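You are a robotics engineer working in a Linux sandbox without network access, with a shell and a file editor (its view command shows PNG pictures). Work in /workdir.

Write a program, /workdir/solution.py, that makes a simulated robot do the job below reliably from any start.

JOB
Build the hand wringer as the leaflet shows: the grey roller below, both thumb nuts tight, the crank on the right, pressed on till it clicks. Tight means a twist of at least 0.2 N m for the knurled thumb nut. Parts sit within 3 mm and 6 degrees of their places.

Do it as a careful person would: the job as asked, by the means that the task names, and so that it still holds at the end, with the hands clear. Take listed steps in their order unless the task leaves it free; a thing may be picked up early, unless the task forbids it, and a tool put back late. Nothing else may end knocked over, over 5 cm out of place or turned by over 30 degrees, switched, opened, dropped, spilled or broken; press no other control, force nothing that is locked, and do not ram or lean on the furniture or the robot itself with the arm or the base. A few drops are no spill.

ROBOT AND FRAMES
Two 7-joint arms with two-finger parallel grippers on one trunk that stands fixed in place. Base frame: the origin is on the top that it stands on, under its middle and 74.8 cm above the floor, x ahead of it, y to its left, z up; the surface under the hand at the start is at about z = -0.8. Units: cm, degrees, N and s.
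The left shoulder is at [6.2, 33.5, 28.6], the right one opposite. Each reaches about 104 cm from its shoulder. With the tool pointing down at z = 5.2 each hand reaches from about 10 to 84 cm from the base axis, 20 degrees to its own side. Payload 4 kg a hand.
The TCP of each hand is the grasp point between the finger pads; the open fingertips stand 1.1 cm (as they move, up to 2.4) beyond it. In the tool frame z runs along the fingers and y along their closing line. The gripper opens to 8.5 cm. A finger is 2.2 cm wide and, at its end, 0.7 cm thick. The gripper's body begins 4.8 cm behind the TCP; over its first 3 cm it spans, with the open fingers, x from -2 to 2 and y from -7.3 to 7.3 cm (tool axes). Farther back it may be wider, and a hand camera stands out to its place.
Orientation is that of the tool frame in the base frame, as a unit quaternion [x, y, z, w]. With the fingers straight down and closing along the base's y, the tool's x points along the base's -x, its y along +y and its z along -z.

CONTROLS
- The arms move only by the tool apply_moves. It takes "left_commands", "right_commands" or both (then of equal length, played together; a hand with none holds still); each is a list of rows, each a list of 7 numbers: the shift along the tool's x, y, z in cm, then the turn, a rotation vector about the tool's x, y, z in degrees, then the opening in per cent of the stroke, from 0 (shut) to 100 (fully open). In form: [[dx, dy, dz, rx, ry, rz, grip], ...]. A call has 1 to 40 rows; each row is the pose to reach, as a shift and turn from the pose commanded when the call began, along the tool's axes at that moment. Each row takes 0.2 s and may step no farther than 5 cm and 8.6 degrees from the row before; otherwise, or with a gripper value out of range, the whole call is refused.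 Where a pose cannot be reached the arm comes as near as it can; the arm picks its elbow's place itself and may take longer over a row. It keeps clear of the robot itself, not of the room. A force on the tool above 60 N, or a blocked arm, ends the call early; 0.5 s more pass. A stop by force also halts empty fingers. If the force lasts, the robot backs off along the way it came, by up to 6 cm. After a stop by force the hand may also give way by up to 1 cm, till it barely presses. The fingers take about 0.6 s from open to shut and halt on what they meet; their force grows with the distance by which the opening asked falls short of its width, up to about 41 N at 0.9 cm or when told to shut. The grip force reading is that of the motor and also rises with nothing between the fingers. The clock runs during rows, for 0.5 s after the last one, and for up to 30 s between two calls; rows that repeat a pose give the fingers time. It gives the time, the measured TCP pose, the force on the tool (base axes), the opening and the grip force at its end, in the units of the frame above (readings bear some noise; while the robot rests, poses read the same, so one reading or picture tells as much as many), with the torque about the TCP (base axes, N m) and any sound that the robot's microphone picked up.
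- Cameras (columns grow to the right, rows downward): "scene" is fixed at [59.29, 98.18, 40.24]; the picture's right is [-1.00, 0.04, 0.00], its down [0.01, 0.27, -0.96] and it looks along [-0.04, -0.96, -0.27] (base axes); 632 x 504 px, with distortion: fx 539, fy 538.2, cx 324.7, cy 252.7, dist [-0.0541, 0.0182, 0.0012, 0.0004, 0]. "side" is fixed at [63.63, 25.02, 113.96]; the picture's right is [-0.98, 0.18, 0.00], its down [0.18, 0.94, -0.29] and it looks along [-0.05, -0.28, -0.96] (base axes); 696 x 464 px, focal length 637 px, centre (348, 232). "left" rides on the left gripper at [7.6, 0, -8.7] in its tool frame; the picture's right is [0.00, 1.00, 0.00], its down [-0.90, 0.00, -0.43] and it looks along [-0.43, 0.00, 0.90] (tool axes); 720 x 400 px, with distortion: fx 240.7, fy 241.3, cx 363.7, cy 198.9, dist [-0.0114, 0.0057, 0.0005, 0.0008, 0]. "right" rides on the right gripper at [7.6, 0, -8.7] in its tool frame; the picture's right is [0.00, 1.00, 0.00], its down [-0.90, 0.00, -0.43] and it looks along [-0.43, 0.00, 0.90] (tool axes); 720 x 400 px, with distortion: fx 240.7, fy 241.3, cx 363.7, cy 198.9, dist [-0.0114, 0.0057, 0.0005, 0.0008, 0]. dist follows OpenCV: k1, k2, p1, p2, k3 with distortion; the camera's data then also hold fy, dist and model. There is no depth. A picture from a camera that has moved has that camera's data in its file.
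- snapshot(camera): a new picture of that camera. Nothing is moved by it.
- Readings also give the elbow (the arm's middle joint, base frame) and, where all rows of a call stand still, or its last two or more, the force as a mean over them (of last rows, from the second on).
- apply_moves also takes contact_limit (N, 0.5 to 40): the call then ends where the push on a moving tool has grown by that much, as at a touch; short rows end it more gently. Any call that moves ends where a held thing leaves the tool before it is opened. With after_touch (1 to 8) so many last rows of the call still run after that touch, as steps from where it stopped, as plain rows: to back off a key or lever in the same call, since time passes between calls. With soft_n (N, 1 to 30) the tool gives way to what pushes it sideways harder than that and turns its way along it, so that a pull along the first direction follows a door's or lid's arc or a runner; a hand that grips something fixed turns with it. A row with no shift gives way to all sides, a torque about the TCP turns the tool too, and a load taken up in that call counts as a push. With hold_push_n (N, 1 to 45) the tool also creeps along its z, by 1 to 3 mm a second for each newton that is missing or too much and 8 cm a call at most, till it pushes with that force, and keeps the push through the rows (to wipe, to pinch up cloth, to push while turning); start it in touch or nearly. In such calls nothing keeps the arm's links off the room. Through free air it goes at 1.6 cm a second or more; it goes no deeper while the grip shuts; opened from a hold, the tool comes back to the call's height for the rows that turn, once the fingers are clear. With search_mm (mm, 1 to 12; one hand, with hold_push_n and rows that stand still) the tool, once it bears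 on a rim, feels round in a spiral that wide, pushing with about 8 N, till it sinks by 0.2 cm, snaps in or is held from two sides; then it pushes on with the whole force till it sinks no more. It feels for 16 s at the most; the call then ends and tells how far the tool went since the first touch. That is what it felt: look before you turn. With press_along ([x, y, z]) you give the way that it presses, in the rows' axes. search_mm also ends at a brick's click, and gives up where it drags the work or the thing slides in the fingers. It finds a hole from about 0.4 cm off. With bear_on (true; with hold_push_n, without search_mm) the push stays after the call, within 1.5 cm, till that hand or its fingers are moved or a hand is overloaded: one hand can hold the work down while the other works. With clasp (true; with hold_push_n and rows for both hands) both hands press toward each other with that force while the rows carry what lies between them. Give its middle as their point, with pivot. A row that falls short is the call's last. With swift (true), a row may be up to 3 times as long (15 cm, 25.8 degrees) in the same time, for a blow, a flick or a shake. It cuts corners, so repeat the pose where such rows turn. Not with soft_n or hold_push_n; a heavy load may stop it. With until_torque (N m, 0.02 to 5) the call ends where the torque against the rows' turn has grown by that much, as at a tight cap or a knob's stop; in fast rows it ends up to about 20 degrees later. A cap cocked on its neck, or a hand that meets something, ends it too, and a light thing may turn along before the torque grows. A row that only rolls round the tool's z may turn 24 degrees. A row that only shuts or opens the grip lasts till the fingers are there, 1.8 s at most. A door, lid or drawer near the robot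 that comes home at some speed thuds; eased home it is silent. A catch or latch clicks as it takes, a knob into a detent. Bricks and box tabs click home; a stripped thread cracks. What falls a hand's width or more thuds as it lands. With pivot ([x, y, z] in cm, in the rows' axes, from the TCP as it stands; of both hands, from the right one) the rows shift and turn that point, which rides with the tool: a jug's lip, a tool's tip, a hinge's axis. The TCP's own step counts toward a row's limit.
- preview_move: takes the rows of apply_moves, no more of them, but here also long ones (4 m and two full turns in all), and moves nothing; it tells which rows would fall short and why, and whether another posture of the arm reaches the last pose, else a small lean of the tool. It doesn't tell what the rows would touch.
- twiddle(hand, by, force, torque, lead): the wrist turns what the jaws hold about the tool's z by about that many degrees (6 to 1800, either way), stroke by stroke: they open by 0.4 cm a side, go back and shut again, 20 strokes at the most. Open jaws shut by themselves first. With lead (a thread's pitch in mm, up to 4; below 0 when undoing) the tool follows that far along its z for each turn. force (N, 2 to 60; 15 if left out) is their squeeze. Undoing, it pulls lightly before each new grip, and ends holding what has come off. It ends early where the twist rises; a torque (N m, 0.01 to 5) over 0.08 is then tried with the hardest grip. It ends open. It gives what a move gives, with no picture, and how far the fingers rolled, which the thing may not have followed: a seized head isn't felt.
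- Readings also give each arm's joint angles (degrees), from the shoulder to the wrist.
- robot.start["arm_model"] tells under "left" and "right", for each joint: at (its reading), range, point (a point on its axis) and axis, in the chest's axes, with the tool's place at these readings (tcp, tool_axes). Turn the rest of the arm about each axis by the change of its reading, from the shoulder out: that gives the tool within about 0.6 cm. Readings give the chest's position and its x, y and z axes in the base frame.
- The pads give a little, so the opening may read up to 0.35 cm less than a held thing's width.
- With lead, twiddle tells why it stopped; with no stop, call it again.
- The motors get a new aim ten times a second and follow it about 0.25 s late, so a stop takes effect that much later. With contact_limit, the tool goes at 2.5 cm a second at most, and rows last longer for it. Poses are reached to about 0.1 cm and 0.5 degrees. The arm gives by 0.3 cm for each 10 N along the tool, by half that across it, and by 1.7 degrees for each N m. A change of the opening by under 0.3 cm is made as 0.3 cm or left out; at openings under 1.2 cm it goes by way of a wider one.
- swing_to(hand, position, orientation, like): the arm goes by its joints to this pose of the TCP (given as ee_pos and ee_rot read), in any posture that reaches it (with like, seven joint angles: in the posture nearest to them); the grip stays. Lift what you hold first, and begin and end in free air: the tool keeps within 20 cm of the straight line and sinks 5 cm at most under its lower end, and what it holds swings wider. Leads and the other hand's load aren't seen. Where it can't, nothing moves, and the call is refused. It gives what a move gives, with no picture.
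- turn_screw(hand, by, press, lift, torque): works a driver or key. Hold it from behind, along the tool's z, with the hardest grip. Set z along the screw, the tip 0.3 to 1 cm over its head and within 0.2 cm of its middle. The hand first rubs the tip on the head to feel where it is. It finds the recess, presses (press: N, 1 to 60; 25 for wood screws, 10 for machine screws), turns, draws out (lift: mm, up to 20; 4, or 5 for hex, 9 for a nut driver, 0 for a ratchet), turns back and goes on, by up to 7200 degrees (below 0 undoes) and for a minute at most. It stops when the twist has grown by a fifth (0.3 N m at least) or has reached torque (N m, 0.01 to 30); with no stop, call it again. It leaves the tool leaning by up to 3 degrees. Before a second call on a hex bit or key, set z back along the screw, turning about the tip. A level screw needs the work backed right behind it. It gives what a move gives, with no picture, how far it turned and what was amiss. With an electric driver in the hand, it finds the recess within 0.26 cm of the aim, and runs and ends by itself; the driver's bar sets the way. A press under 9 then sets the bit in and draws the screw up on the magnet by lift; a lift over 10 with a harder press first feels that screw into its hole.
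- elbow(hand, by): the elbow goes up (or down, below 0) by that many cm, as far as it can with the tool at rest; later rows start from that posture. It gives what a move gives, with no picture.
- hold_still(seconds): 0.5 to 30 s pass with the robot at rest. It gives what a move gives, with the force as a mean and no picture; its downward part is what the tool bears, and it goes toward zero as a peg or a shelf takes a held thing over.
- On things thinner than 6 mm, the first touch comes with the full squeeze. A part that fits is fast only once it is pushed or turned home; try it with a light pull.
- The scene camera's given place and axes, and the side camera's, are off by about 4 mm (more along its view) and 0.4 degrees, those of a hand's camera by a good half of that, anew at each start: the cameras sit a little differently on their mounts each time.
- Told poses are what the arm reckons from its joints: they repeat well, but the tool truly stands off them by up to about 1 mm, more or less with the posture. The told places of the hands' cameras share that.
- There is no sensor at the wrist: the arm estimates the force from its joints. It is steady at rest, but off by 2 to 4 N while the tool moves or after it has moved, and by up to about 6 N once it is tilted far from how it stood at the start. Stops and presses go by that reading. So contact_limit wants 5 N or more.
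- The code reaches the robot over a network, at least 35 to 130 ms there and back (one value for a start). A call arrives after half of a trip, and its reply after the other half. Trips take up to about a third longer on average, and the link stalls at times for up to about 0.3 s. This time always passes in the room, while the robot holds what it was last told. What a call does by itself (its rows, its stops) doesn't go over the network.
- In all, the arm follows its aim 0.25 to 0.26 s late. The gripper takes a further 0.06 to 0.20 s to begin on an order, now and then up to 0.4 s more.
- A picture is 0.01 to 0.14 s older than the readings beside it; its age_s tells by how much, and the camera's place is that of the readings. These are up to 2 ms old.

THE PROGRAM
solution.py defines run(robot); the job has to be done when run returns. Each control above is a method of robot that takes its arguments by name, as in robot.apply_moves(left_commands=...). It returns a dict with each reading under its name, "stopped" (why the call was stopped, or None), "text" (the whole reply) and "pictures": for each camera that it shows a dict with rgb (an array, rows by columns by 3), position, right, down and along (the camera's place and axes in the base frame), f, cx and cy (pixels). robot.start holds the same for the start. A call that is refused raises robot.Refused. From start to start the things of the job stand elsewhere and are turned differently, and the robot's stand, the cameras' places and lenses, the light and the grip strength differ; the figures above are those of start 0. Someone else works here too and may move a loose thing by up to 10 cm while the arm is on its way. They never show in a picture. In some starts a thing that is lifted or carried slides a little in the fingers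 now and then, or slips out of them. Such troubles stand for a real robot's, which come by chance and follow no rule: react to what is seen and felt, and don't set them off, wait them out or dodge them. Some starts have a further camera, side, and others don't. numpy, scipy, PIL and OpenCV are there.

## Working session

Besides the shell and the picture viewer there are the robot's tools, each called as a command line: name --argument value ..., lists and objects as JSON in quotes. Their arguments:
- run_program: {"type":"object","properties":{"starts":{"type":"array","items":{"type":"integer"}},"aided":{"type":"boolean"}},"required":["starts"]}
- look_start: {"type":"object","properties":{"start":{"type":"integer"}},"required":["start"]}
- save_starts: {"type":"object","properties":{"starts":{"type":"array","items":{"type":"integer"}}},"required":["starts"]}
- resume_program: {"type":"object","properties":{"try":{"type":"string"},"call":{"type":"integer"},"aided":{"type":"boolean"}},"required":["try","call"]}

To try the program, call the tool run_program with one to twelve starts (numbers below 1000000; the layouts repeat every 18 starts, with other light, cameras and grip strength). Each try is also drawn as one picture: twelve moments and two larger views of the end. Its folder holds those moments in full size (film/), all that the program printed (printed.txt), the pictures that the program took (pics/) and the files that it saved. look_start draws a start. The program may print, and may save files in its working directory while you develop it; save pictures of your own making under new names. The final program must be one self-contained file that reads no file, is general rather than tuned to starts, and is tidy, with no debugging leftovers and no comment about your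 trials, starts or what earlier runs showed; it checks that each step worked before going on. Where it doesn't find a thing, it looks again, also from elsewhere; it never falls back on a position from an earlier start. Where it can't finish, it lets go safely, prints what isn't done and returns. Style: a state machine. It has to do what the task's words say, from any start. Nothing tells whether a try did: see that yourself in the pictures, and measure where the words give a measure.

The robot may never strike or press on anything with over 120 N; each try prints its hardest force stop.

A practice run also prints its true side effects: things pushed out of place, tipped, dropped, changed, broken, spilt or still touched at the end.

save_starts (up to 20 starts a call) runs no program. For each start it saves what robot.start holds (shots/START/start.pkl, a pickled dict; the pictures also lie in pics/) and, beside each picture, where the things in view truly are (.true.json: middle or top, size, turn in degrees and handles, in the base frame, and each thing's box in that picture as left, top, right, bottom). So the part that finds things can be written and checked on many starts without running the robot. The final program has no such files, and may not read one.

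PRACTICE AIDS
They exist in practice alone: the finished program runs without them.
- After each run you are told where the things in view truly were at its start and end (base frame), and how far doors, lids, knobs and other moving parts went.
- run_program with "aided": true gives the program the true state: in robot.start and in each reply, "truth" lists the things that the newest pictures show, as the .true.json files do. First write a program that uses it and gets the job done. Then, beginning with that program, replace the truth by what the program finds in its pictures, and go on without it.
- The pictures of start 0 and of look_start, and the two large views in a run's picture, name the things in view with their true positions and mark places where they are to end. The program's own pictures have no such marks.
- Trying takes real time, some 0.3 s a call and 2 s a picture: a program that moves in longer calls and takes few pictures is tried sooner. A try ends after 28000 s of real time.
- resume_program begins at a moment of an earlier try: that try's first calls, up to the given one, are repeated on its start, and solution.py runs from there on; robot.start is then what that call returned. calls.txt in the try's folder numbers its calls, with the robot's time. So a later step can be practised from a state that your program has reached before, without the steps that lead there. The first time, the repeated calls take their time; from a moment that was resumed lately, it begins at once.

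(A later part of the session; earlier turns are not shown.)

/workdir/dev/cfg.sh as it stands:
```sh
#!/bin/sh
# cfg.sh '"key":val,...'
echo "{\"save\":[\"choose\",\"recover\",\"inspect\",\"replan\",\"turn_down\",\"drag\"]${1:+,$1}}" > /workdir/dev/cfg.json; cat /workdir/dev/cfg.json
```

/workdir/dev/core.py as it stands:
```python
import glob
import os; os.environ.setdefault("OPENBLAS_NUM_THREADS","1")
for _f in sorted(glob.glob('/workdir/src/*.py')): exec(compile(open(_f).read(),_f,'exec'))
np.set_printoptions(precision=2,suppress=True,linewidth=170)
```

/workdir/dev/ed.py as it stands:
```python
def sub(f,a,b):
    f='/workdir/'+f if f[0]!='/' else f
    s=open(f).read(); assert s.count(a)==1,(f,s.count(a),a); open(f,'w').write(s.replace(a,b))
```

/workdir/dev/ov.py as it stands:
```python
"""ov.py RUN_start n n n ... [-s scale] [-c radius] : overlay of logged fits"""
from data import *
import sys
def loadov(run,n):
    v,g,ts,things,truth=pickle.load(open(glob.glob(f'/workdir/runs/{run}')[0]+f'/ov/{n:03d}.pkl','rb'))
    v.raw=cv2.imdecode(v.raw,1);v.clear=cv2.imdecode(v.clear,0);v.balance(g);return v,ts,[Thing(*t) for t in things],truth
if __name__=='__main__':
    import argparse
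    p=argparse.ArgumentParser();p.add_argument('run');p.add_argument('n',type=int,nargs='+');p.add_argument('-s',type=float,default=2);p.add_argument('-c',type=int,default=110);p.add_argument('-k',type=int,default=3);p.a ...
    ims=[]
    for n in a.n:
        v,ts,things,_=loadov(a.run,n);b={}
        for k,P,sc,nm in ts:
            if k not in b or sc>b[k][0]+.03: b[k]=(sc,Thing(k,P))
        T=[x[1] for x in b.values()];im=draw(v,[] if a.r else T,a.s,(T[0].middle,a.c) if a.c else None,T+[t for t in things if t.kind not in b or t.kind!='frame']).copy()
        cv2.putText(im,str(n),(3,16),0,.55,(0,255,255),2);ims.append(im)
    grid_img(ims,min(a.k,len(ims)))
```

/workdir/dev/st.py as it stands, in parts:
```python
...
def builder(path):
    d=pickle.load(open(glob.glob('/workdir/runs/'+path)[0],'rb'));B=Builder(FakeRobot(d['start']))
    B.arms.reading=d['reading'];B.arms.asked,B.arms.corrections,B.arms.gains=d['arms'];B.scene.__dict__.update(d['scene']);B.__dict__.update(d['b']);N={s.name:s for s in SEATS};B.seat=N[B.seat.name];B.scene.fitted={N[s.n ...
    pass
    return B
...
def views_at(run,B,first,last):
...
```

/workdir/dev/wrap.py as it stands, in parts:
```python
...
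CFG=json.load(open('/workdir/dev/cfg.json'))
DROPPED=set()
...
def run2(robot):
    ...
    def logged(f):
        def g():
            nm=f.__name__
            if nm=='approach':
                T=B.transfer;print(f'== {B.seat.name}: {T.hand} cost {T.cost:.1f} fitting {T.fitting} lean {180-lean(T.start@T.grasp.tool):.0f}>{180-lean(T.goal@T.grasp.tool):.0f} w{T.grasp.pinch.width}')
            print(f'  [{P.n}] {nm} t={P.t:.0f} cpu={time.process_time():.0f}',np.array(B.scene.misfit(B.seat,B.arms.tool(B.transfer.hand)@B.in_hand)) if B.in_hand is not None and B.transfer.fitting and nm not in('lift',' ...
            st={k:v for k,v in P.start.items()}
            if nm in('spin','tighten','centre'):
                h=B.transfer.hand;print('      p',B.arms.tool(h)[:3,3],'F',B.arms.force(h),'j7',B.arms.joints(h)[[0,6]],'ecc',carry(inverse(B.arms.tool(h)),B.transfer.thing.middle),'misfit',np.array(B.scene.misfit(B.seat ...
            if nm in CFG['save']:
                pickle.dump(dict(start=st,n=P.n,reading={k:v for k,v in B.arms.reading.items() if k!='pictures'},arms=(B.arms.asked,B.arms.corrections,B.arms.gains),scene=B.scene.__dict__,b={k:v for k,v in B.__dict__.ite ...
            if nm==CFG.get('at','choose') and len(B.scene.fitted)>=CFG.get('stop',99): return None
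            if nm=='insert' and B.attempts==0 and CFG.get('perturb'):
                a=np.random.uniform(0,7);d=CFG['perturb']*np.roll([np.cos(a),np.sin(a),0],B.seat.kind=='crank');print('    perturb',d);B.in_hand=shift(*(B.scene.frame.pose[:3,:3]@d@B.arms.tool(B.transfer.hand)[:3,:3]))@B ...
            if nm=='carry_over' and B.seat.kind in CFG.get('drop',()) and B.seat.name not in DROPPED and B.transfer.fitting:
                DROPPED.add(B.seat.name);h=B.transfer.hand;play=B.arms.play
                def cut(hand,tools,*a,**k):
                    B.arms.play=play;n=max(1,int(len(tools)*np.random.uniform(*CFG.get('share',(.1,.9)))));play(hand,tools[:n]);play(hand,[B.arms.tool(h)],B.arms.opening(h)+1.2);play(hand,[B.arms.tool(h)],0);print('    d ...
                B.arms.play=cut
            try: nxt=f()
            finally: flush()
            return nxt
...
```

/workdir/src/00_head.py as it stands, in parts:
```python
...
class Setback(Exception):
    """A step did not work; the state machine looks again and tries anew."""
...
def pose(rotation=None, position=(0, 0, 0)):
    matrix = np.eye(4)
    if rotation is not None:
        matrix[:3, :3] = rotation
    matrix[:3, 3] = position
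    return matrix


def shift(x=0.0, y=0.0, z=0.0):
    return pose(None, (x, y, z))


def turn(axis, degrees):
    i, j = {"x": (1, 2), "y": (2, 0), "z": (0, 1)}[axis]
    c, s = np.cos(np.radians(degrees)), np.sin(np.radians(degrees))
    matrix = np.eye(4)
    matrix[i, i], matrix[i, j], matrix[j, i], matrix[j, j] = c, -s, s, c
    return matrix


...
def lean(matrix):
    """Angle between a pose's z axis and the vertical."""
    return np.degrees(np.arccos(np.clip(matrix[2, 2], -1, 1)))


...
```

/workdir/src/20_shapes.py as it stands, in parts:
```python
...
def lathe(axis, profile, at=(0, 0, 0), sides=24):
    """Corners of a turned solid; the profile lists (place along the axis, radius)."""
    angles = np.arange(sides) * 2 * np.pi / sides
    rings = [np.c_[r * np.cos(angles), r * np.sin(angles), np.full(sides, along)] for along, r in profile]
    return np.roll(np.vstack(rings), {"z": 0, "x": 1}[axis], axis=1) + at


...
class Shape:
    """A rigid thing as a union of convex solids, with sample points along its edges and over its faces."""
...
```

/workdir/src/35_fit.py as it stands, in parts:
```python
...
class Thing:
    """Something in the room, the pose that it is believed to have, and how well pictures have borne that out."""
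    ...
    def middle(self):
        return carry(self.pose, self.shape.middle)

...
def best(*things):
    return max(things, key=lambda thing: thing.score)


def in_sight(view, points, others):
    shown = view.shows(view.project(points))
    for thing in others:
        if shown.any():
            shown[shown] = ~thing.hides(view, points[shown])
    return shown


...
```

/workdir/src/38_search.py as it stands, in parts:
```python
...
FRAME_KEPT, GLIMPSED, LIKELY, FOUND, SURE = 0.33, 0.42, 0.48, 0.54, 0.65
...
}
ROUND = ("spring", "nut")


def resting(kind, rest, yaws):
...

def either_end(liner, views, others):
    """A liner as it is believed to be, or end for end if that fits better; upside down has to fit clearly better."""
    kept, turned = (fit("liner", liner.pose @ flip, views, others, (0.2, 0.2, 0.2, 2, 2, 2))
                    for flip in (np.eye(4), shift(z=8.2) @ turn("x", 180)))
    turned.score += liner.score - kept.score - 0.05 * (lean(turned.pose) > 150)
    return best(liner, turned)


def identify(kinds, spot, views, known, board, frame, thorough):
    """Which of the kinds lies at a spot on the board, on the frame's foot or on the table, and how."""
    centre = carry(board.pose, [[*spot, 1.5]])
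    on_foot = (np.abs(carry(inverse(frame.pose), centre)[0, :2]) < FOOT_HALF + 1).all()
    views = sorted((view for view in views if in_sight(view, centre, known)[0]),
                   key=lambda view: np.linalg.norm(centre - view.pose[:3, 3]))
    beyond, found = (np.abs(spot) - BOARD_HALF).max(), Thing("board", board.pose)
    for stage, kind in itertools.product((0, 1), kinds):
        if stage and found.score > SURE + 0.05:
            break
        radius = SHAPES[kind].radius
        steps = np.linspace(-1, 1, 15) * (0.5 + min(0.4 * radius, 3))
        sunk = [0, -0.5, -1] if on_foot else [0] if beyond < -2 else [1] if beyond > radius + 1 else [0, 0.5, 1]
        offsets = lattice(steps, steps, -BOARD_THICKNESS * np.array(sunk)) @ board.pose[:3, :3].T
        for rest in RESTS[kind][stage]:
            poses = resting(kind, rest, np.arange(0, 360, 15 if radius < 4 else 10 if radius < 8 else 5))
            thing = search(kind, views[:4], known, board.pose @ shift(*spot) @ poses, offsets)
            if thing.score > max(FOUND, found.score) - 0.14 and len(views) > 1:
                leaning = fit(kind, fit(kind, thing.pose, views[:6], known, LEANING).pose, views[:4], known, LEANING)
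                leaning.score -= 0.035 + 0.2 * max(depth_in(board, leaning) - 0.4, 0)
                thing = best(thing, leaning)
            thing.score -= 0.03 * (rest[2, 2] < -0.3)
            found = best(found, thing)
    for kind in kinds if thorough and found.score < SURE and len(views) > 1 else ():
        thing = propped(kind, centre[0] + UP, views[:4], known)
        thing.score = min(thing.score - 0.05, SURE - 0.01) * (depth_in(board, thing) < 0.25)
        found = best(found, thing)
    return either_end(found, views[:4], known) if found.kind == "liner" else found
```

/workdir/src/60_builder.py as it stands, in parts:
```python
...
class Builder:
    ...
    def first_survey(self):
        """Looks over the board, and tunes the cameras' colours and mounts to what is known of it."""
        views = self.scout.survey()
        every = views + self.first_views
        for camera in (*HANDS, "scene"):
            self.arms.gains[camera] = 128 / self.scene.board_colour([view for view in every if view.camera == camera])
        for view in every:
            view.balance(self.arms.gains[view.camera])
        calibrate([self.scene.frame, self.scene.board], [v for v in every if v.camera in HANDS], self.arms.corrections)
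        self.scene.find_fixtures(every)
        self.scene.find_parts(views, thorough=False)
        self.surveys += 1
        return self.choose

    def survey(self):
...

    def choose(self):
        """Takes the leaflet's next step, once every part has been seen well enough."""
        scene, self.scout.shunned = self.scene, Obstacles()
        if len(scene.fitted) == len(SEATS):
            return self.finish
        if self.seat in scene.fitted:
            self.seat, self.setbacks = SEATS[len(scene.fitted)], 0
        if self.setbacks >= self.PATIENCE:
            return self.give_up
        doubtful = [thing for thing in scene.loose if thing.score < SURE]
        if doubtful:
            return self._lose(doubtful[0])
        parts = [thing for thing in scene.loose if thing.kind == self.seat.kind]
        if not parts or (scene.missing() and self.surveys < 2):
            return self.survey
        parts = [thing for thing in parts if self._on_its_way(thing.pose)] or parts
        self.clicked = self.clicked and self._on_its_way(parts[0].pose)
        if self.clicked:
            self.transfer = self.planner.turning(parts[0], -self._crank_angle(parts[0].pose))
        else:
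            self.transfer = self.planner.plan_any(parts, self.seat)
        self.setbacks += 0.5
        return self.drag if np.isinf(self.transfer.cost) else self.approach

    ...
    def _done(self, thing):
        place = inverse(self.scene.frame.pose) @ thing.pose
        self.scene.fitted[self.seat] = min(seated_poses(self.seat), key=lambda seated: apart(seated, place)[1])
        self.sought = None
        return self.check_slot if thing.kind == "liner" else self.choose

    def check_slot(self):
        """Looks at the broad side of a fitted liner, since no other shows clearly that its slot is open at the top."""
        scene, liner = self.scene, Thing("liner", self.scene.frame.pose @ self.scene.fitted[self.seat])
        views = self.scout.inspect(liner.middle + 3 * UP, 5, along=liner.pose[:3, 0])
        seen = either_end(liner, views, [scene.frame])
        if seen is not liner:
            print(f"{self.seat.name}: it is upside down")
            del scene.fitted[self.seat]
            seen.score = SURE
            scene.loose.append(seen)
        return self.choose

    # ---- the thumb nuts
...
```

```bash
cd /workdir/dev && python3 - <<'E'
from ed import sub
sub('src/38_search.py', '''- kept.score - 0.05 * (lean(turned.pose) > 150)''', '''- kept.score + 0.04 * turned.pose[2, 2]''')
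sub('src/60_builder.py', '''        if len(scene.fitted) == len(SEATS):
            return self.finish
        if self.seat in scene.fitted:
            self.seat, self.setbacks = SEATS[len(scene.fitted)], 0
''', '''        if self.seat in scene.fitted:
            return self.check_slot if self.seat.kind == "liner" else self.next_step
''')
sub('src/60_builder.py', '''    def choose(self):
        """Takes the leaflet's next step, once every part has been seen well enough."""''', '''    def next_step(self):
        if len(self.scene.fitted) == len(SEATS):
            return self.finish
        self.seat, self.setbacks = SEATS[len(self.scene.fitted)], 0
        return self.choose

    def choose(self):
        """Plans how to go on with the leaflet's present step, once every part has been seen well enough."""''')
sub('src/60_builder.py', '''        return self.check_slot if thing.kind == "liner" else self.choose
''', '''        return self.choose
''')
sub('src/60_builder.py', '''        if seen is not liner:
            print(f"{self.seat.name}: it is upside down")
            del scene.fitted[self.seat]
            seen.score = SURE
            scene.loose.append(seen)
        return self.choose
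''', '''        if seen is liner:
            return self.next_step
        del scene.fitted[self.seat]
        seen.score = SURE
        scene.loose.append(seen)
        raise Setback("it is upside down")
''')
sub('dev/wrap.py', '''            if nm=='insert' and B.attempts==0''', '''            if nm=='choose' and CFG.get('flip') and 'flip' not in DROPPED and all(t.score>=SURE for t in B.scene.loose):
                DROPPED.add('flip')
                for t in [t for t in B.scene.loose if t.kind=='liner' and lean(t.pose)>45][:1]: t.pose=t.pose@shift(z=8.2)@turn('x',180);print('    flipped')
            if nm=='insert' and B.attempts==0''')
E
grep -n "def recover" -A14 ../src/60_builder.py; sh cfg.sh '"flip":1,"stop":3'
```

```text
533:    def recover(self):
534-        """Gets the hands clear after a setback; goes on with the part if it is still held, else looks for it."""
535-        self._back_away()
536-        if self.in_hand is not None and self._holding():
537-            self._draw_clear()
538-            return self.replan
539-        if self.in_hand is not None:
540-            self.transfer.thing.pose = self.arms.tool(self.transfer.hand) @ self.in_hand
541-            self._lose(self.transfer.thing)
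542-        if self.transfer and self.sought is self.transfer.thing:
543-            self._free_hand()
544-        return self.inspect if self.sought else self.choose if self.surveys else self.first_survey
545-
546-    def _free_hand(self):
547-        """Lowers whatever is between the fingers until it bears on something, and lets go."""
{"save":["choose","recover","inspect","replan","turn_down","drag"],"flip":1,"stop":3}
```

run_program --starts '[204,208]' --aided true

```text
start 204: the program ran to its end; ended at 343 s after 120 calls; force stops 0; side effects: none; picture: runs/047_start204/film.png
truly, at the start (base frame, cm): bearing liner middle [77.9, -27.0, 1.0], turned 41.0 degrees; pressure block middle [49.0, 9.2, 2.7], turned 50.0 degrees; wringer spring middle [24.2, 9.1, 1.3], turned 144.0 degrees; bearing liner middle [82.1, -22.0, 1.0], turned 48.0 degrees; pressure block middle [20.5, 21.8, 2.7], turned -122.0 degrees; wringer spring middle [24.8, 3.5, 1.3], turned 153.0 degrees; grey roller middle [69.5, -5.6, 2.2], turned 52.0 degrees; yellow roller middle [33.0, 22.5, 2.2], turned 52.0 degrees; top bar middle [62.3, -30.5, 1.4], turned 16.0 degrees; knurled thumb nut middle [59.8, 12.0, 0.6], turned -37.0 degrees; knurled thumb nut middle [48.2, 15.6, 1.1], turned 172.0 degrees; wringer crank middle [15.8, 16.0, 1.3], turned 69.0 degrees; wringer frame middle [42.6, -1.9, 8.1], turned 142.0 degrees; wringer board middle [45.1, 1.2, 0.8], turned 142.0 degrees; hand wringer leaflet middle [25.1, -23.5, 12.6], turned 144.0 degrees
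truly, at the end (base frame, cm): bearing liner middle [35.1, 3.8, 6.5], turned -37.0 degrees; pressure block middle [49.0, 9.2, 2.7], turned 50.0 degrees; wringer spring middle [15.0, 9.2, 1.3], turned 144.0 degrees; bearing liner middle [50.2, -7.8, 6.5], turned -38.0 degrees; pressure block middle [20.5, 21.8, 2.7], turned -122.0 degrees; wringer spring middle [24.8, 3.5, 1.3], turned 153.0 degrees; grey roller middle [42.6, -2.0, 4.2], turned -127.0 degrees; yellow roller middle [33.0, 22.5, 2.2], turned 52.0 degrees; top bar middle [62.3, -30.5, 1.4], turned 16.0 degrees; knurled thumb nut middle [59.8, 12.0, 0.6], turned -37.0 degrees; knurled thumb nut middle [48.2, 15.6, 1.1], turned 172.0 degrees; wringer crank middle [15.8, 16.0, 1.3], turned 69.0 degrees; wringer frame middle [42.7, -2.0, 8.1], turned 142.0 degrees; wringer board middle [45.1, 1.2, 0.8], turned 142.0 degrees; hand wringer leaflet middle [25.1, -23.5, 12.6], turned 144.0 degrees
truly, parts that move: jar sealer head slides from 0 (shut) to 36 (open) mm: 0.2 at the start, 0.2 to 0.2 on the way, 0.2 at the end
left liner: it is upside down

start 208: the program ran to its end; ended at 351 s after 130 calls; force stops 0; side effects: none; picture: runs/047_start208/film.png
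truly, at the start (base frame, cm): bearing liner middle [76.7, -15.9, 4.9], turned -43.0 degrees; pressure block middle [57.3, -6.4, 3.3], turned -43.0 degrees; wringer spring middle [28.8, 20.7, 1.9], turned 105.0 degrees; bearing liner middle [79.9, -22.2, 1.6], turned -113.0 degrees; pressure block middle [18.4, 8.1, 3.3], turned -75.0 degrees; wringer spring middle [24.1, 4.0, 1.9], turned 160.0 degrees; grey roller middle [70.8, -2.9, 2.8], turned 52.0 degrees; yellow roller middle [34.6, 25.6, 2.8], turned 52.0 degrees; top bar middle [61.5, -18.3, 2.0], turned 139.0 degrees; knurled thumb nut middle [58.0, 7.5, 1.7], turned 104.0 degrees; knurled thumb nut middle [49.3, 18.0, 1.7], turned 75.0 degrees; wringer crank middle [19.9, 18.1, 1.9], turned 132.0 degrees; hand wringer leaflet middle [36.3, -26.2, 13.2], turned 138.0 degrees; wringer frame middle [44.0, 1.1, 8.7], turned 142.0 degrees; wringer board middle [46.5, 4.2, 1.4], turned 142.0 degrees
truly, at the end (base frame, cm): bearing liner middle [51.5, -4.8, 7.1], turned -38.0 degrees; pressure block middle [57.4, -6.4, 3.3], turned -43.0 degrees; wringer spring middle [28.8, 20.7, 1.9], turned 105.0 degrees; bearing liner middle [36.6, 7.0, 7.1], turned -38.0 degrees; pressure block middle [18.4, 8.1, 3.3], turned -75.0 degrees; wringer spring middle [24.1, 4.0, 1.9], turned 160.0 degrees; grey roller middle [44.0, 1.1, 4.8], turned 52.0 degrees; yellow roller middle [34.6, 25.6, 2.8], turned 52.0 degrees; top bar middle [61.5, -18.3, 2.0], turned 139.0 degrees; knurled thumb nut middle [58.1, 7.4, 1.7], turned 104.0 degrees; knurled thumb nut middle [49.3, 18.0, 1.7], turned 75.0 degrees; wringer crank middle [20.0, 18.1, 1.9], turned 131.0 degrees; wringer frame middle [44.0, 1.1, 8.7], turned 142.0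 degrees; wringer board middle [46.5, 4.2, 1.4], turned 142.0 degrees; hand wringer leaflet middle [36.3, -26.2, 13.2], turned 138.0 degrees; drip header pipe middle [44.3, -17.0, -25.9], turned 142.0 degrees
right liner: it jams 11.8 cm short of its seat
right liner: it is upside down
```

```bash
cd /workdir && python3 dev/sum.py 47 | cut -c1-600; for s in 204 208; do grep -A3 "check_slot" runs/047_start$s/log.txt | cut -c1-110; done; grep -n "jams" runs/047_start208/log.txt
```

```text
047_start204 L6 t=343 cpu=73 insp@18 |lLin feel@33 [it is upside down] reco@43 |lLin(park) |lLin insp@68 |rLin(park) |rLin |gRol
047_start208 L10 t=351 cpu=53 |lLin |rLin feel@46 feel@50 feel@54 [it jams 11.8 cm short of its seat] reco@55 repl@56 |rLin insp@75 [it is upside down] reco@84 |rLin(park) |rLin repl@103 |gRol
  [38] check_slot t=126 cpu=43 
    fit liner 0.62 d[ 0.01 -0.01  0.03][-0.2 -0.6  0.9] err[-0.06  0.03  0.14] tilt1/180 yaw1.1
    fit liner 0.84 d[ 0.04 -0.03 -0.07][ 0.1 -0.2  1. ] err[-0.04  0.02  0.05] tilt180/180 yaw1.2
left liner: it is upside down
--
  [72] check_slot t=219 cpu=60 
    fit liner 0.81 d[ 0.07 -0.05  0.02][-0.1 -0.   0.7] err[-0.02  0.04  0.02] tilt0/0 yaw1.2
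    fit liner 0.57 d[ 0.04 -0.03 -0.08][-0.5 -0.6  1. ] err[-0.05  0.06 -0.09] tilt179/0 yaw1.5
  [77] next_step t=232 cpu=60 
--
  [102] check_slot t=298 cpu=71 
    fit liner 0.79 d[ 0.04 -0.01  0.06][0.4 0.  0.8] err[ 0.02 -0.    0.  ] tilt0/0 yaw1.2
    fit liner 0.61 d[0.02 0.01 0.01][-0.5 -1.   1.2] err[-0.01  0.02 -0.05] tilt179/0 yaw1.6
  [107] next_step t=310 cpu=71 
  [31] check_slot t=80 cpu=29 
    fit liner 0.82 d[-0.15 -0.04  0.01][-0.   0.1 -1.4] err[-0.15 -0.02 -0.  ] tilt0/0 yaw-1.4
    fit liner 0.62 d[-0.15 -0.03 -0.09][ 0.4  0.5 -1.6] err[-0.15 -0.02 -0.11] tilt179/0 yaw-1.7
  [35] next_step t=91 cpu=30 
--
  [79] check_slot t=222 cpu=42 
    fit liner 0.57 d[ 0.02 -0.06  0.03][ 0.7  0.8 -2.6] err[-0.05 -0.07  0.06] tilt1/180 yaw-1.8
    fit liner 0.80 d[-0.   -0.03  0.  ][-0.  -0.1 -2.3] err[-0.08 -0.04  0.03] tilt180/180 yaw-1.6
right liner: it is upside down
--
  [111] check_slot t=306 cpu=52 
    fit liner 0.81 d[-0.05 -0.16 -0.04][-0.1  0.  -0.3] err[-0.12 -0.09  0.  ] tilt0/0 yaw-0.4
    fit liner 0.61 d[-0.07 -0.14 -0.06][ 0.   0.3 -0.6] err[-0.14 -0.07 -0.02] tilt180/0 yaw-0.7
  [116] next_step t=320 cpu=52 
78:right liner: it jams 11.8 cm short of its seat
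```

```bash
cd /workdir/dev && sh cfg.sh && cat > t.py <<'E'
from ov import *
import re,collections
FL={'nut':shift(z=2.28)@turn('x',180),'yellow roller':turn('z',180)}
R=collections.defaultdict(list)
for d in sorted(glob.glob('/workdir/runs/04[2-6]_*')):
    run=d.split('/')[-1];L=[(int(m[1]),m[2]) for m in re.finditer(r'\[(\d+)\] (\w+) t=',open(d+'/log.txt').read())];out=[]
    for f in sorted(glob.glob(d+'/ov/*.pkl')):
        n=int(f[-7:-4]);st=[s for k,s in L if k<n][-1]
        if st=='centre': continue
        v,ts,things,_=loadov(run,n);c=[t for t in ts if t[0] in FL]
        if not c: continue
        k,P=max(c,key=lambda t:t[2])[:2];t=Thing(k,P)
        oth=[o for o in things if not(o.kind==k and np.linalg.norm(o.middle-t.middle)<2)]
        sp=(.2,.2,.2,2,2,2)
        a=fit(k,P,[v],oth,sp);b=fit(k,P@FL[k],[v],oth,sp)
        R[k,st,k=='nut' and lean(P)>30].append((round(100*(b.score-a.score)),round(100*a.score),run[9:]))
for k,r in R.items(): print(k,len(r),'median',np.median([x[:2] for x in r],axis=0),'worst',sorted(r)[-4:])
E
python3 t.py
```

```text
{"save":["choose","recover","inspect","replan","turn_down","drag"]}
('yellow roller', 'approach', False) 26 median [-4. 86.] worst [(-1, 87, '131'), (0, 87, '128'), (2, 77, '146'), (2, 85, '200')]
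('yellow roller', 'carry_over', False) 26 median [ 0. 82.] worst [(0, 87, '161'), (1, 81, '143'), (1, 83, '212'), (2, 80, '215')]
('yellow roller', 'align', False) 26 median [ 0. 84.] worst [(1, 84, '156'), (1, 88, '137'), (2, 81, '129'), (3, 85, '134')]
('yellow roller', 'release', False) 26 median [-3. 84.] worst [(0, 80, '215'), (0, 83, '200'), (0, 84, '131'), (1, 81, '210')]
('nut', 'approach', np.False_) 55 median [-19.  86.] worst [(-15, 60, '156'), (-15, 82, '161'), (-1, 8, '128'), (0, 12, '136')]
('nut', 'carry_over', np.False_) 53 median [-14.  79.] worst [(-10, 72, '137'), (-10, 75, '139'), (-10, 78, '215'), (-9, 76, '127')]
('nut', 'align', np.False_) 52 median [-15.  78.] worst [(-12, 79, '126'), (-11, 79, '139'), (-10, 74, '156'), (-10, 76, '127')]
('nut', 'approach', np.True_) 9 median [-15.  80.] worst [(-14, 82, '140'), (-12, 79, '212'), (-12, 83, '132'), (-1, 76, '136')]
('nut', 'carry_over', np.True_) 5 median [-15.  80.] worst [(-16, 79, '140'), (-15, 82, '132'), (-13, 74, '212'), (-10, 81, '136')]
('nut', 'set_down', np.True_) 5 median [-14.  79.] worst [(-14, 79, '140'), (-14, 80, '132'), (-14, 81, '212'), (-8, 12, '136')]
('nut', 'feel', np.False_) 3 median [-15.  81.] worst [(-17, 81, '131'), (-15, 83, '134'), (-14, 79, '131')]
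('nut', 'set_down', np.False_) 1 median [-13.  82.] worst [(-13, 82, '137')]
```

```bash
cd /workdir/dev && cat > t.py <<'E'
from st import *
import re
sp=(.2,.2,.2,2,2,2);k='yellow roller';FL=turn('z',180);out=[]
SHAPES['shaft']=Shape({"steel":[lathe("x",[(-10.72,.6),(-8.3,.6)],sides=16),lathe("x",[(8.3,.6),(12.75,.6)],sides=16)]},spacing=.2)
for d in sorted(glob.glob('/workdir/runs/0[34]?_*')):
    run=d.split('/')[-1];fs=sorted(glob.glob(d+'/st*choose.pkl'))
    if not fs or int(run[:3])<36: continue
    n=int(fs[0].split('/st')[-1][:3])
    if n>40: continue
    try: B=builder(fs[0][14:]);V=views_at(run,B,0,n)
    except Exception as e: continue
    for t in [t for t in B.scene.loose if t.kind==k]:
        oth=B.scene.things(t);v=sorted((v for v in V if in_sight(v,t.middle[None],oth)[0]),key=lambda v:np.linalg.norm(t.middle-v.pose[:3,3]))[:4]
        a=fit(k,t.pose,v,oth,sp);b=fit(k,t.pose@FL,v,oth,sp);body=[Thing('grey roller',t.pose)]
        out.append(f'{run[9:]}:{100*a.score:.0f}{100*(b.score-a.score):+.0f}')
print(' '.join(out))
E
python3 t.py; grep -n "PAINTS" -A16 ../src/30_view.py | head -50
```

```text
15:85-7 8:82-6 108:83-5 109:80-3 110:80-5 111:85-6 112:78-4 113:80-4 114:80-3 115:81-4 116:84-5 117:83-7 118:82-3 119:83-5 120:83-7 121:82-3 122:84-7 123:81-6 124:82-5 125:68-4 130:78-3 141:75-5 126:78-6 127:78-4 128:82-4 129:85-4 131:79-6 132:84-4 133:73-4 134:83-6 135:84-5 136:82-6 137:83-5 138:84-6 139:77-4 140:81-6 142:83-3 143:83-3 146:79-6 154:80-6 156:81-4 161:81-7 200:70-3 204:83-2 208:82-3 210:79-7 212:80-5 215:79-4 204:83-3 208:81-3
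```

```bash
cd /workdir/dev && python3 - <<'E'
from ed import sub
import re
s=open('/workdir/src/38_search.py').read()
a=s.index('def either_end');b=s.index('def identify(')
s=s[:a]+'''def either_end(thing, views, others):
    """A thing as it is believed to be, or end for end if that fits better; upside down has to fit clearly better."""
    if thing.kind not in END_FOR_END:
        return thing
    kept, turned = (fit(thing.kind, place, views, others, (0.2, 0.2, 0.2, 2, 2, 2))
                    for place in (thing.pose, thing.pose @ END_FOR_END[thing.kind]))
    turned.score += thing.score - kept.score + 0.02 * (turned.pose - kept.pose)[2, 2]
    return best(thing, turned)


'''+s[b:]
s=s.replace('''    return either_end(found, views[:4], known) if found.kind == "liner" else found''','''    return either_end(found, views[:4], known)''')
s=s.replace('''ROUND = ("spring", "nut")
''','''ROUND = ("spring", "nut")
END_FOR_END = {"liner": shift(z=8.2) @ turn("x", 180), "nut": shift(z=2.28) @ turn("x", 180), "yellow roller": turn("z", 180)}
''')
open('/workdir/src/38_search.py','w').write(s)
E
python3 -c "import core"; cat cfg.json
```

```text
{"save":["choose","recover","inspect","replan","turn_down","drag"]}
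```

run_program --starts '[216,217,219,220,221,222,223,224,225]'

```text
start 216: the program ran to its end; ended at 950 s after 380 calls; force stops 0; side effects: none; picture: runs/048_start216/film.png
truly, at the start (base frame, cm): bearing liner middle [77.8, -11.6, 4.2], turned 74.0 degrees; pressure block middle [57.4, -14.6, 2.7], turned -14.0 degrees; wringer spring middle [22.5, 1.0, 1.2], turned -93.0 degrees; bearing liner middle [64.3, -25.2, 4.2], turned 89.0 degrees; pressure block middle [31.1, 19.3, 2.6], turned 50.0 degrees; wringer spring middle [14.5, 9.9, 1.2], turned -19.0 degrees; grey roller middle [70.5, -13.4, 2.1], turned 44.0 degrees; yellow roller middle [38.3, 19.4, 2.1], turned 44.0 degrees; top bar middle [64.8, -37.0, 1.3], turned -133.0 degrees; knurled thumb nut middle [63.3, -0.2, 1.0], turned 41.0 degrees; knurled thumb nut middle [54.4, 1.5, 1.0], turned 152.0 degrees; wringer crank middle [18.5, 16.9, 1.2], turned -123.0 degrees; hand wringer leaflet middle [24.2, -22.3, 12.5], turned 133.0 degrees; wringer frame middle [44.5, -6.1, 8.0], turned 134.0 degrees; wringer board middle [47.3, -3.3, 0.7], turned 134.0 degrees
truly, at the end (base frame, cm): bearing liner middle [37.9, 0.8, 6.4], turned 134.0 degrees; pressure block middle [37.9, 0.7, 11.2], turned -46.0 degrees; wringer spring middle [51.3, -12.8, 13.0], turned -71.0 degrees; bearing liner middle [51.2, -12.9, 6.4], turned -46.0 degrees; pressure block middle [51.2, -12.9, 11.2], turned 134.0 degrees; wringer spring middle [37.9, 0.7, 13.0], turned -140.0 degrees; grey roller middle [44.6, -6.1, 4.1], turned -136.0 degrees; yellow roller middle [43.8, -5.4, 8.1], turned -136.0 degrees; top bar middle [44.6, -6.1, 15.4], turned 134.0 degrees; knurled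 thumb nut middle [49.8, -14.2, 15.8], turned 52.0 degrees; knurled thumb nut middle [39.3, 2.1, 15.8], turned 153.0 degrees; wringer crank middle [34.9, 4.1, 5.5], turned 43.0 degrees; hand wringer leaflet middle [24.2, -22.3, 12.5], turned 133.0 degrees
The wringer is built.

start 217: the program ran to its end; ended at 1078 s after 430 calls; force stops 0; side effects: none; picture: runs/048_start217/film.png
truly, at the start (base frame, cm): bearing liner middle [91.2, 8.2, 0.3], turned 63.0 degrees; pressure block middle [54.9, 27.7, 2.6], turned -19.0 degrees; wringer spring middle [14.7, 11.6, 1.2], turned -163.0 degrees; bearing liner middle [70.9, 10.3, 4.2], turned 175.0 degrees; pressure block middle [14.1, 16.4, 2.6], turned -43.0 degrees; wringer spring middle [26.2, 9.7, 1.2], turned -67.0 degrees; grey roller middle [72.6, 17.8, 2.1], turned 79.0 degrees; yellow roller middle [27.5, 26.8, 2.1], turned 79.0 degrees; top bar middle [69.7, -2.0, 1.3], turned 169.0 degrees; knurled thumb nut middle [53.7, 22.6, 0.9], turned 79.0 degrees; knurled thumb nut middle [46.1, 27.0, 0.9], turned 69.0 degrees; wringer crank middle [12.1, 5.3, 1.2], turned 12.0 degrees; hand wringer leaflet middle [45.9, -16.1, 12.4], turned 167.0 degrees; wringer frame middle [46.9, 9.2, 7.9], turned 169.0 degrees; wringer board middle [47.7, 13.1, 0.7], turned 169.0 degrees
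truly, at the end (base frame, cm): bearing liner middle [37.7, 11.1, 6.4], turned -11.0 degrees; pressure block middle [56.4, 7.3, 11.1], turned -11.0 degrees; wringer spring middle [37.8, 11.1, 12.9], turned 16.0 degrees; bearing liner middle [56.4, 7.3, 6.4], turned 169.0 degrees; pressure block middle [37.8, 11.1, 11.1], turned 169.0 degrees; wringer spring middle [56.4, 7.5, 12.9], turned -64.0 degrees; grey roller middle [47.1, 9.3, 4.0], turned -101.0 degrees; yellow roller middle [46.0, 9.4, 8.0], turned -102.0 degrees; top bar middle [47.1, 9.2, 15.3], turned 168.0 degrees; knurled thumb nut middle [38.1, 13.0, 15.7], turned -134.0 degrees; knurled thumb nut middle [55.9, 5.4, 15.7], turned -160.0 degrees; wringer crank middle [33.3, 12.1, 5.4], turned 79.0 degrees; hand wringer leaflet middle [45.9, -16.1, 12.4], turned 167.0 degrees
yellow roller: it touched something over its seat
right spring: the fingers did not close on it as expected
The wringer is built.

start 219: the program ran to its end; ended at 915 s after 374 calls; force stops 0; side effects: none; picture: runs/048_start219/film.png
truly, at the start (base frame, cm): bearing liner middle [74.6, -10.3, 4.2], turned 92.0 degrees; pressure block middle [56.8, -1.5, 2.6], turned 14.0 degrees; wringer spring middle [57.8, 36.5, 1.2], turned -155.0 degrees; bearing liner middle [72.6, 15.9, 4.2], turned -79.0 degrees; pressure block middle [45.9, 32.8, 2.6], turned 171.0 degrees; wringer spring middle [42.4, 46.6, 1.2], turned 49.0 degrees; grey roller middle [69.2, -8.9, 2.1], turned 7.0 degrees; yellow roller middle [63.5, 36.8, 2.1], turned 7.0 degrees; top bar middle [55.2, -26.4, 1.2], turned 110.0 degrees; knurled thumb nut middle [69.6, 7.3, 1.0], turned 136.0 degrees; knurled thumb nut middle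 [72.8, 23.8, 0.3], turned 68.0 degrees; wringer crank middle [39.2, 35.6, 0.8], turned 41.0 degrees; canning lid middle [42.8, -58.6, 20.3], turned 177.0 degrees; new plum jam jar middle [42.8, -58.6, 14.9], turned 177.0 degrees; canning lid middle [32.9, -59.9, 20.3], turned 177.0 degrees; wringer frame middle [52.9, 12.7, 8.0], turned 97.0 degrees
truly, at the end (base frame, cm): bearing liner middle [52.0, 22.1, 6.4], turned 97.0 degrees; pressure block middle [52.0, 22.0, 11.2], turned -83.0 degrees; wringer spring middle [54.2, 3.2, 13.0], turned 10.0 degrees; bearing liner middle [54.3, 3.1, 6.4], turned -83.0 degrees; pressure block middle [54.2, 3.2, 11.2], turned -83.0 degrees; wringer spring middle [52.0, 22.0, 13.0], turned 79.0 degrees; grey roller middle [53.2, 12.6, 4.1], turned 7.0 degrees; yellow roller middle [53.0, 13.5, 8.1], turned 7.0 degrees; top bar middle [53.1, 12.6, 15.4], turned -83.0 degrees; knurled thumb nut middle [52.3, 2.9, 15.8], turned -168.0 degrees; knurled thumb nut middle [53.9, 22.3, 15.8], turned -70.0 degrees; wringer crank middle [51.3, 26.4, 5.5], turned -173.0 degrees; canning lid middle [42.8, -58.6, 20.3], turned 177.0 degrees; canning lid middle [32.9, -59.9, 20.3], turned 177.0 degrees; new plum jam jar middle [42.8, -58.6, 14.9], turned 177.0 degrees; new apple sauce jar middle [32.9, -59.9, 14.9], turned 177.0 degrees
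truly, parts that move: jar sealer head slides from 0 (shut) to 36 (open) mm: 0.2 at the start, 0.2 to 0.2 on the way, 0.2 at the end
The wringer is built.

start 220: the program ran to its end; ended at 936 s after 398 calls; force stops 0; side effects: none; picture: runs/048_start220/film.png
truly, at the start (base frame, cm): bearing liner middle [81.9, -23.4, 0.4], turned 40.0 degrees; pressure block middle [62.5, -3.6, 2.7], turned -11.0 degrees; wringer spring middle [36.9, 15.1, 1.3], turned -11.0 degrees; bearing liner middle [56.7, 9.0, 4.3], turned -178.0 degrees; pressure block middle [29.7, 19.4, 2.7], turned -1.0 degrees; wringer spring middle [16.3, 20.6, 1.3], turned 1.0 degrees; grey roller middle [71.5, -3.5, 2.2], turned 52.0 degrees; yellow roller middle [35.0, 24.5, 2.2], turned 52.0 degrees; top bar middle [69.3, -24.8, 1.4], turned 134.0 degrees; knurled thumb nut middle [61.9, 7.5, 1.0], turned 173.0 degrees; knurled thumb nut middle [50.0, 11.6, 1.0], turned 52.0 degrees; wringer crank middle [18.0, 12.3, 1.3], turned -71.0 degrees; hand wringer leaflet middle [36.8, -24.6, 12.5], turned 144.0 degrees; wringer frame middle [44.6, 0.1, 8.0], turned 142.0 degrees; wringer board middle [47.1, 3.3, 0.8], turned 142.0 degrees
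truly, at the end (base frame, cm): bearing liner middle [37.2, 6.0, 6.5], turned 142.0 degrees; pressure block middle [52.2, -5.6, 11.2], turned 142.0 degrees; wringer spring middle [52.3, -5.5, 13.0], turned -11.0 degrees; bearing liner middle [52.2, -5.7, 6.5], turned 142.0 degrees; pressure block middle [37.2, 5.9, 11.2], turned 142.0 degrees; wringer spring middle [37.2, 6.0, 13.0], turned -29.0 degrees; grey roller middle [44.8, 0.1, 4.2], turned -128.0 degrees; yellow roller middle [44.0, 0.7, 8.1], turned -128.0 degrees; top bar middle [44.7, 0.2, 15.4], turned -37.0 degrees; knurled thumb nut middle [51.0, -7.2, 15.9], turned 169.0 degrees; knurled thumb nut middle [38.3, 7.5, 15.9], turned 109.0 degrees; wringer crank middle [33.7, 8.7, 5.5], turned -127.0 degrees; hand wringer leaflet middle [36.8, -24.6, 12.5], turned 144.0 degrees
left thumb nut: the fingers did not close on it as expected
crank: there is no clear way for the left arm
crank: there is no clear way for the left arm
crank: there is no clear way for the left arm
crank: there is no clear way for the left arm
The wringer is built.

start 221: the program ran to its end; ended at 985 s after 408 calls; force stops 0; side effects: none; picture: runs/048_start221/film.png
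truly, at the start (base frame, cm): bearing liner middle [67.2, 1.1, 4.9], turned 87.0 degrees; pressure block middle [60.7, -10.6, 3.3], turned 38.0 degrees; wringer spring middle [28.8, 11.2, 1.9], turned -90.0 degrees; bearing liner middle [69.3, -14.8, 4.9], turned -137.0 degrees; pressure block middle [27.8, -0.7, 3.3], turned 151.0 degrees; wringer spring middle [15.6, 11.4, 1.9], turned -177.0 degrees; grey roller middle [71.9, -8.9, 2.8], turned 55.0 degrees; yellow roller middle [34.0, 17.2, 2.8], turned 55.0 degrees; top bar middle [67.2, -34.5, 2.0], turned -127.0 degrees; knurled thumb nut middle [61.7, 3.3, 1.7], turned -46.0 degrees; knurled thumb nut middle [52.1, 5.6, 1.7], turned 79.0 degrees; wringer crank middle [16.7, 2.2, 1.9], turned -75.0 degrees; hand wringer leaflet middle [34.4, -30.4, 13.2], turned 142.0 degrees; wringer frame middle [44.9, -6.7, 8.6], turned 145.0 degrees; wringer board middle [47.2, -3.4, 1.4], turned 145.0 degrees
truly, at the end (base frame, cm): bearing liner middle [37.1, -1.2, 7.1], turned -34.0 degrees; pressure block middle [37.1, -1.2, 11.9], turned -34.0 degrees; wringer spring middle [37.2, -1.0, 13.6], turned 44.0 degrees; bearing liner middle [52.8, -12.0, 7.1], turned 146.0 degrees; pressure block middle [52.8, -12.0, 11.9], turned -34.0 degrees; wringer spring middle [52.9, -11.8, 13.6], turned -176.0 degrees; grey roller middle [44.9, -6.6, 4.8], turned -124.0 degrees; yellow roller middle [44.0, -6.0, 8.8], turned -125.0 degrees; top bar middle [45.0, -6.6, 16.0], turned -35.0 degrees; knurled thumb nut middle [38.2, 0.4, 16.5], turned 1.0 degrees; knurled thumb nut middle [51.7, -13.6, 16.5], turned -68.0 degrees; wringer crank middle [33.4, 1.4, 6.1], turned 55.0 degrees; hand wringer leaflet middle [34.4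, -30.4, 13.2], turned 142.0 degrees
right pressure block: it slipped out of the fingers
left thumb nut: it slipped out of the fingers
The wringer is built.

start 222: the program ran to its end; ended at 1370 s after 492 calls; force stops 0; side effects: none; picture: runs/048_start222/film.png
truly, at the start (base frame, cm): bearing liner middle [77.9, -27.0, 1.2], turned 41.0 degrees; pressure block middle [49.0, 9.2, 2.9], turned 50.0 degrees; wringer spring middle [24.2, 9.1, 1.5], turned 144.0 degrees; bearing liner middle [82.1, -22.0, 1.2], turned 48.0 degrees; pressure block middle [20.5, 21.8, 2.9], turned -122.0 degrees; wringer spring middle [24.8, 3.5, 1.5], turned 153.0 degrees; grey roller middle [69.5, -5.6, 2.4], turned 52.0 degrees; yellow roller middle [33.0, 22.5, 2.4], turned 52.0 degrees; top bar middle [62.3, -30.5, 1.6], turned 16.0 degrees; knurled thumb nut middle [59.8, 12.0, 0.8], turned -37.0 degrees; knurled thumb nut middle [48.2, 15.6, 1.3], turned 172.0 degrees; wringer crank middle [15.8, 16.0, 1.5], turned 69.0 degrees; wringer frame middle [42.6, -1.9, 8.2], turned 142.0 degrees; wringer board middle [45.1, 1.2, 1.0], turned 142.0 degrees; hand wringer leaflet middle [25.1, -23.5, 12.8], turned 144.0 degrees
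truly, at the end (base frame, cm): bearing liner middle [49.8, -8.2, 6.7], turned -39.0 degrees; pressure block middle [49.8, -8.2, 11.5], turned -39.0 degrees; wringer spring middle [35.2, 3.7, 13.2], turned 22.0 degrees; bearing liner middle [35.0, 3.8, 6.7], turned -39.0 degrees; pressure block middle [35.1, 3.8, 11.5], turned 141.0 degrees; wringer spring middle [49.8, -8.0, 13.2], turned -55.0 degrees; grey roller middle [42.4, -2.1, 4.4], turned -129.0 degrees; yellow roller middle [41.6, -1.7, 8.4], turned 51.0 degrees; top bar middle [42.5, -2.2, 15.7], turned 141.0 degrees; knurled thumb nut middle [48.6, -9.7, 16.1], turned 61.0 degrees; knurled thumb nut middle [53.1, -12.8, 1.3], turned -40.0 degrees; wringer crank middle [15.8, 16.0, 1.5], turned 68.0 degrees; hand wringer leaflet middle [25.1, -23.5, 12.8], turned 144.0 degrees
truly, parts that move: jar sealer head slides from 0 (shut) to 36 (open) mm: 0.2 at the start, 0.2 to 0.2 on the way, 0.2 at the end
left liner: the left arm fell short by 12.7 cm: stopped in row 4 (left hand): the held thing left the tool; the commanded pose is now the measured one
left thumb nut: the right arm fell short by 19.5 cm: stopped in row 4 (right hand): the held thing left the tool; the commanded pose is now the measured one
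left thumb nut: the right arm fell short by 2.9 cm: stopped in row 19 (right hand): the held thing left the tool; the commanded pose is now the measured one
left thumb nut: the left arm fell short by 8.1 cm: stopped in row 19 (left hand): the held thing left the tool; the commanded pose is now the measured one
left thumb nut: it binds before it is down
left thumb nut: it slipped out of the fingers
left thumb nut: it is not on its stud
left thumb nut: it slipped out of the fingers
left thumb nut: it slipped out of the fingers
left thumb nut: it binds before it is down
Not done: left thumb nut, right thumb nut, crank

start 223: the program ran to its end; ended at 909 s after 380 calls; force stops 0; side effects: none; picture: runs/048_start223/film.png
truly, at the start (base frame, cm): bearing liner middle [62.1, 32.4, 4.3], turned 72.0 degrees; pressure block middle [90.0, 20.9, 2.7], turned 147.0 degrees; wringer spring middle [38.2, 3.1, 1.3], turned 19.0 degrees; bearing liner middle [71.8, 21.2, 4.3], turned 75.0 degrees; pressure block middle [19.7, 5.1, 2.7], turned 138.0 degrees; wringer spring middle [23.7, 22.1, 1.3], turned -159.0 degrees; grey roller middle [78.0, 26.6, 2.2], turned 89.0 degrees; yellow roller middle [32.0, 27.5, 2.2], turned 89.0 degrees; top bar middle [83.3, 1.8, 1.4], turned -91.0 degrees; knurled thumb nut middle [69.3, 33.0, 1.0], turned 78.0 degrees; knurled thumb nut middle [54.2, 26.7, 1.0], turned 130.0 degrees; wringer crank middle [27.5, 13.0, 1.3], turned -60.0 degrees; hand wringer leaflet middle [46.3, -11.1, 12.5], turned 178.0 degrees; wringer frame middle [54.2, 13.6, 8.0], turned 179.0 degrees; wringer board middle [54.3, 17.6, 0.8], turned 179.0 degrees
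truly, at the end (base frame, cm): bearing liner middle [44.8, 13.9, 6.5], turned -2.0 degrees; pressure block middle [44.8, 13.9, 11.2], turned -1.0 degrees; wringer spring middle [63.8, 13.6, 13.0], turned -176.0 degrees; bearing liner middle [63.8, 13.5, 6.5], turned -1.0 degrees; pressure block middle [63.8, 13.5, 11.2], turned 179.0 degrees; wringer spring middle [44.9, 13.9, 13.0], turned -74.0 degrees; grey roller middle [54.3, 13.8, 4.2], turned -91.0 degrees; yellow roller middle [53.4, 13.7, 8.1], turned -92.0 degrees; top bar middle [54.4, 13.8, 15.4], turned -1.0 degrees; knurled thumb nut middle [63.7, 11.5, 15.9], turned 13.0 degrees; knurled thumb nut middle [44.8, 15.8, 15.9], turned 49.0 degrees; wringer crank middle [40.4, 14.1, 5.5], turned -94.0 degrees
right pressure block: it slipped out of the fingers
top bar: the left arm fell short by 10.5 cm: stopped in row 7 (left hand): the held thing left the tool; the commanded pose is now the measured one
The wringer is built.

start 224: the program ran to its end; ended at 915 s after 372 calls; force stops 0; side effects: none; picture: runs/048_start224/film.png
truly, at the start (base frame, cm): bearing liner middle [51.9, -22.2, 4.6], turned -168.0 degrees; pressure block middle [67.0, -20.3, 2.1], turned 80.0 degrees; wringer spring middle [55.8, 32.0, 1.6], turned -98.0 degrees; bearing liner middle [54.9, -10.8, 4.6], turned 118.0 degrees; pressure block middle [57.0, 38.8, 3.0], turned 19.0 degrees; wringer spring middle [49.0, 40.5, 1.6], turned -115.0 degrees; grey roller middle [60.3, -15.8, 2.5], turned -12.0 degrees; yellow roller middle [70.2, 29.2, 2.5], turned -12.0 degrees; top bar middle [36.8, -20.5, 1.7], turned -155.0 degrees; knurled thumb nut middle [67.8, -1.6, 1.4], turned -39.0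 degrees; knurled thumb nut middle [71.7, 12.9, 1.4], turned -136.0 degrees; wringer crank middle [61.3, 33.9, 1.6], turned -123.0 degrees; wringer frame middle [52.2, 10.1, 8.3], turned 78.0 degrees; wringer board middle [56.1, 9.2, 1.1], turned 78.0 degrees; hand wringer leaflet middle [25.6, 18.0, 12.9], turned 68.0 degrees; canning lid middle [18.8, -53.8, 20.7], turned 158.0 degrees
truly, at the end (base frame, cm): bearing liner middle [50.2, 0.7, 6.8], turned -103.0 degrees; pressure block middle [54.4, 19.2, 11.5], turned 77.0 degrees; wringer spring middle [54.5, 19.2, 13.3], turned -128.0 degrees; bearing liner middle [54.4, 19.2, 6.8], turned 77.0 degrees; pressure block middle [50.3, 0.7, 11.5], turned -103.0 degrees; wringer spring middle [50.3, 0.7, 13.3], turned -40.0 degrees; grey roller middle [52.4, 9.9, 4.5], turned -13.0 degrees; yellow roller middle [52.5, 10.9, 8.5], turned 167.0 degrees; top bar middle [52.4, 10.0, 15.7], turned -103.0 degrees; knurled thumb nut middle [48.3, 1.2, 16.2], turned -165.0 degrees; knurled thumb nut middle [56.3, 18.9, 16.2], turned -168.0 degrees; wringer crank middle [55.3, 23.5, 5.8], turned 168.0 degrees; jar sealer head middle [42.2, -68.2, 28.3], slid to 0.02 (shut 0.0, open 3.6); canning lid middle [18.8, -53.8, 20.7], turned 158.0 degrees; jar sealer pump middle [30.4, -68.6, 25.2], slid to -0.0 (shut 0.0, open 4.0); new plum jam jar middle [18.8, -53.8, 15.3], turned 158.0 degrees
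truly, parts that move: jar sealer head slides from 0 (shut) to 36 (open) mm: 0.2 at the start, 0.2 to 0.2 on the way, 0.2 at the end; jar sealer pump slides from 0 (shut) to 40 (open) mm: -0 at the start, -0 to -0 on the way, -0 at the end
The wringer is built.

start 225: the program ran to its end; ended at 897 s after 383 calls; force stops 0; side effects: none; picture: runs/048_start225/film.png
truly, at the start (base frame, cm): bearing liner middle [94.0, 20.2, 0.5], turned -87.0 degrees; pressure block middle [64.6, 20.0, 2.8], turned 71.0 degrees; wringer spring middle [31.9, 6.4, 1.4], turned 157.0 degrees; bearing liner middle [71.1, 15.2, 4.4], turned 12.0 degrees; pressure block middle [21.1, 6.5, 2.8], turned -105.0 degrees; wringer spring middle [17.7, 18.6, 1.4], turned 70.0 degrees; grey roller middle [73.9, 24.3, 2.3], turned 82.0 degrees; yellow roller middle [28.4, 31.1, 2.3], turned 82.0 degrees; top bar middle [88.3, 6.4, 1.3], turned 151.0 degrees; knurled thumb nut middle [58.5, 30.3, 1.1], turned -131.0 degrees; knurled thumb nut middle [47.8, 32.9, 1.1], turned -108.0 degrees; wringer crank middle [22.6, 13.6, 1.4], turned 55.0 degrees; hand wringer leaflet middle [39.8, -12.8, 12.6], turned 179.0 degrees; wringer frame middle [48.7, 14.5, 8.1], turned 172.0 degrees; wringer board middle [49.3, 18.4, 0.9], turned 172.0 degrees
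truly, at the end (base frame, cm): bearing liner middle [39.4, 15.9, 6.6], turned -9.0 degrees; pressure block middle [58.2, 13.1, 11.3], turned 171.0 degrees; wringer spring middle [58.2, 13.3, 13.1], turned -38.0 degrees; bearing liner middle [58.2, 13.1, 6.6], turned 171.0 degrees; pressure block middle [39.4, 15.9, 11.3], turned -9.0 degrees; wringer spring middle [39.4, 16.0, 13.1], turned 159.0 degrees; grey roller middle [48.9, 14.6, 4.3], turned -99.0 degrees; yellow roller middle [47.9, 14.6, 8.2], turned -99.0 degrees; top bar middle [48.7, 14.5, 15.5], turned 171.0 degrees; knurled thumb nut middle [39.7, 17.8, 16.0], turned -1.0 degrees; knurled thumb nut middle [57.9, 11.2, 16.0], turned -56.0 degrees; wringer crank middle [35.1, 16.7, 5.6], turned 89.0 degrees
The wringer is built.
```

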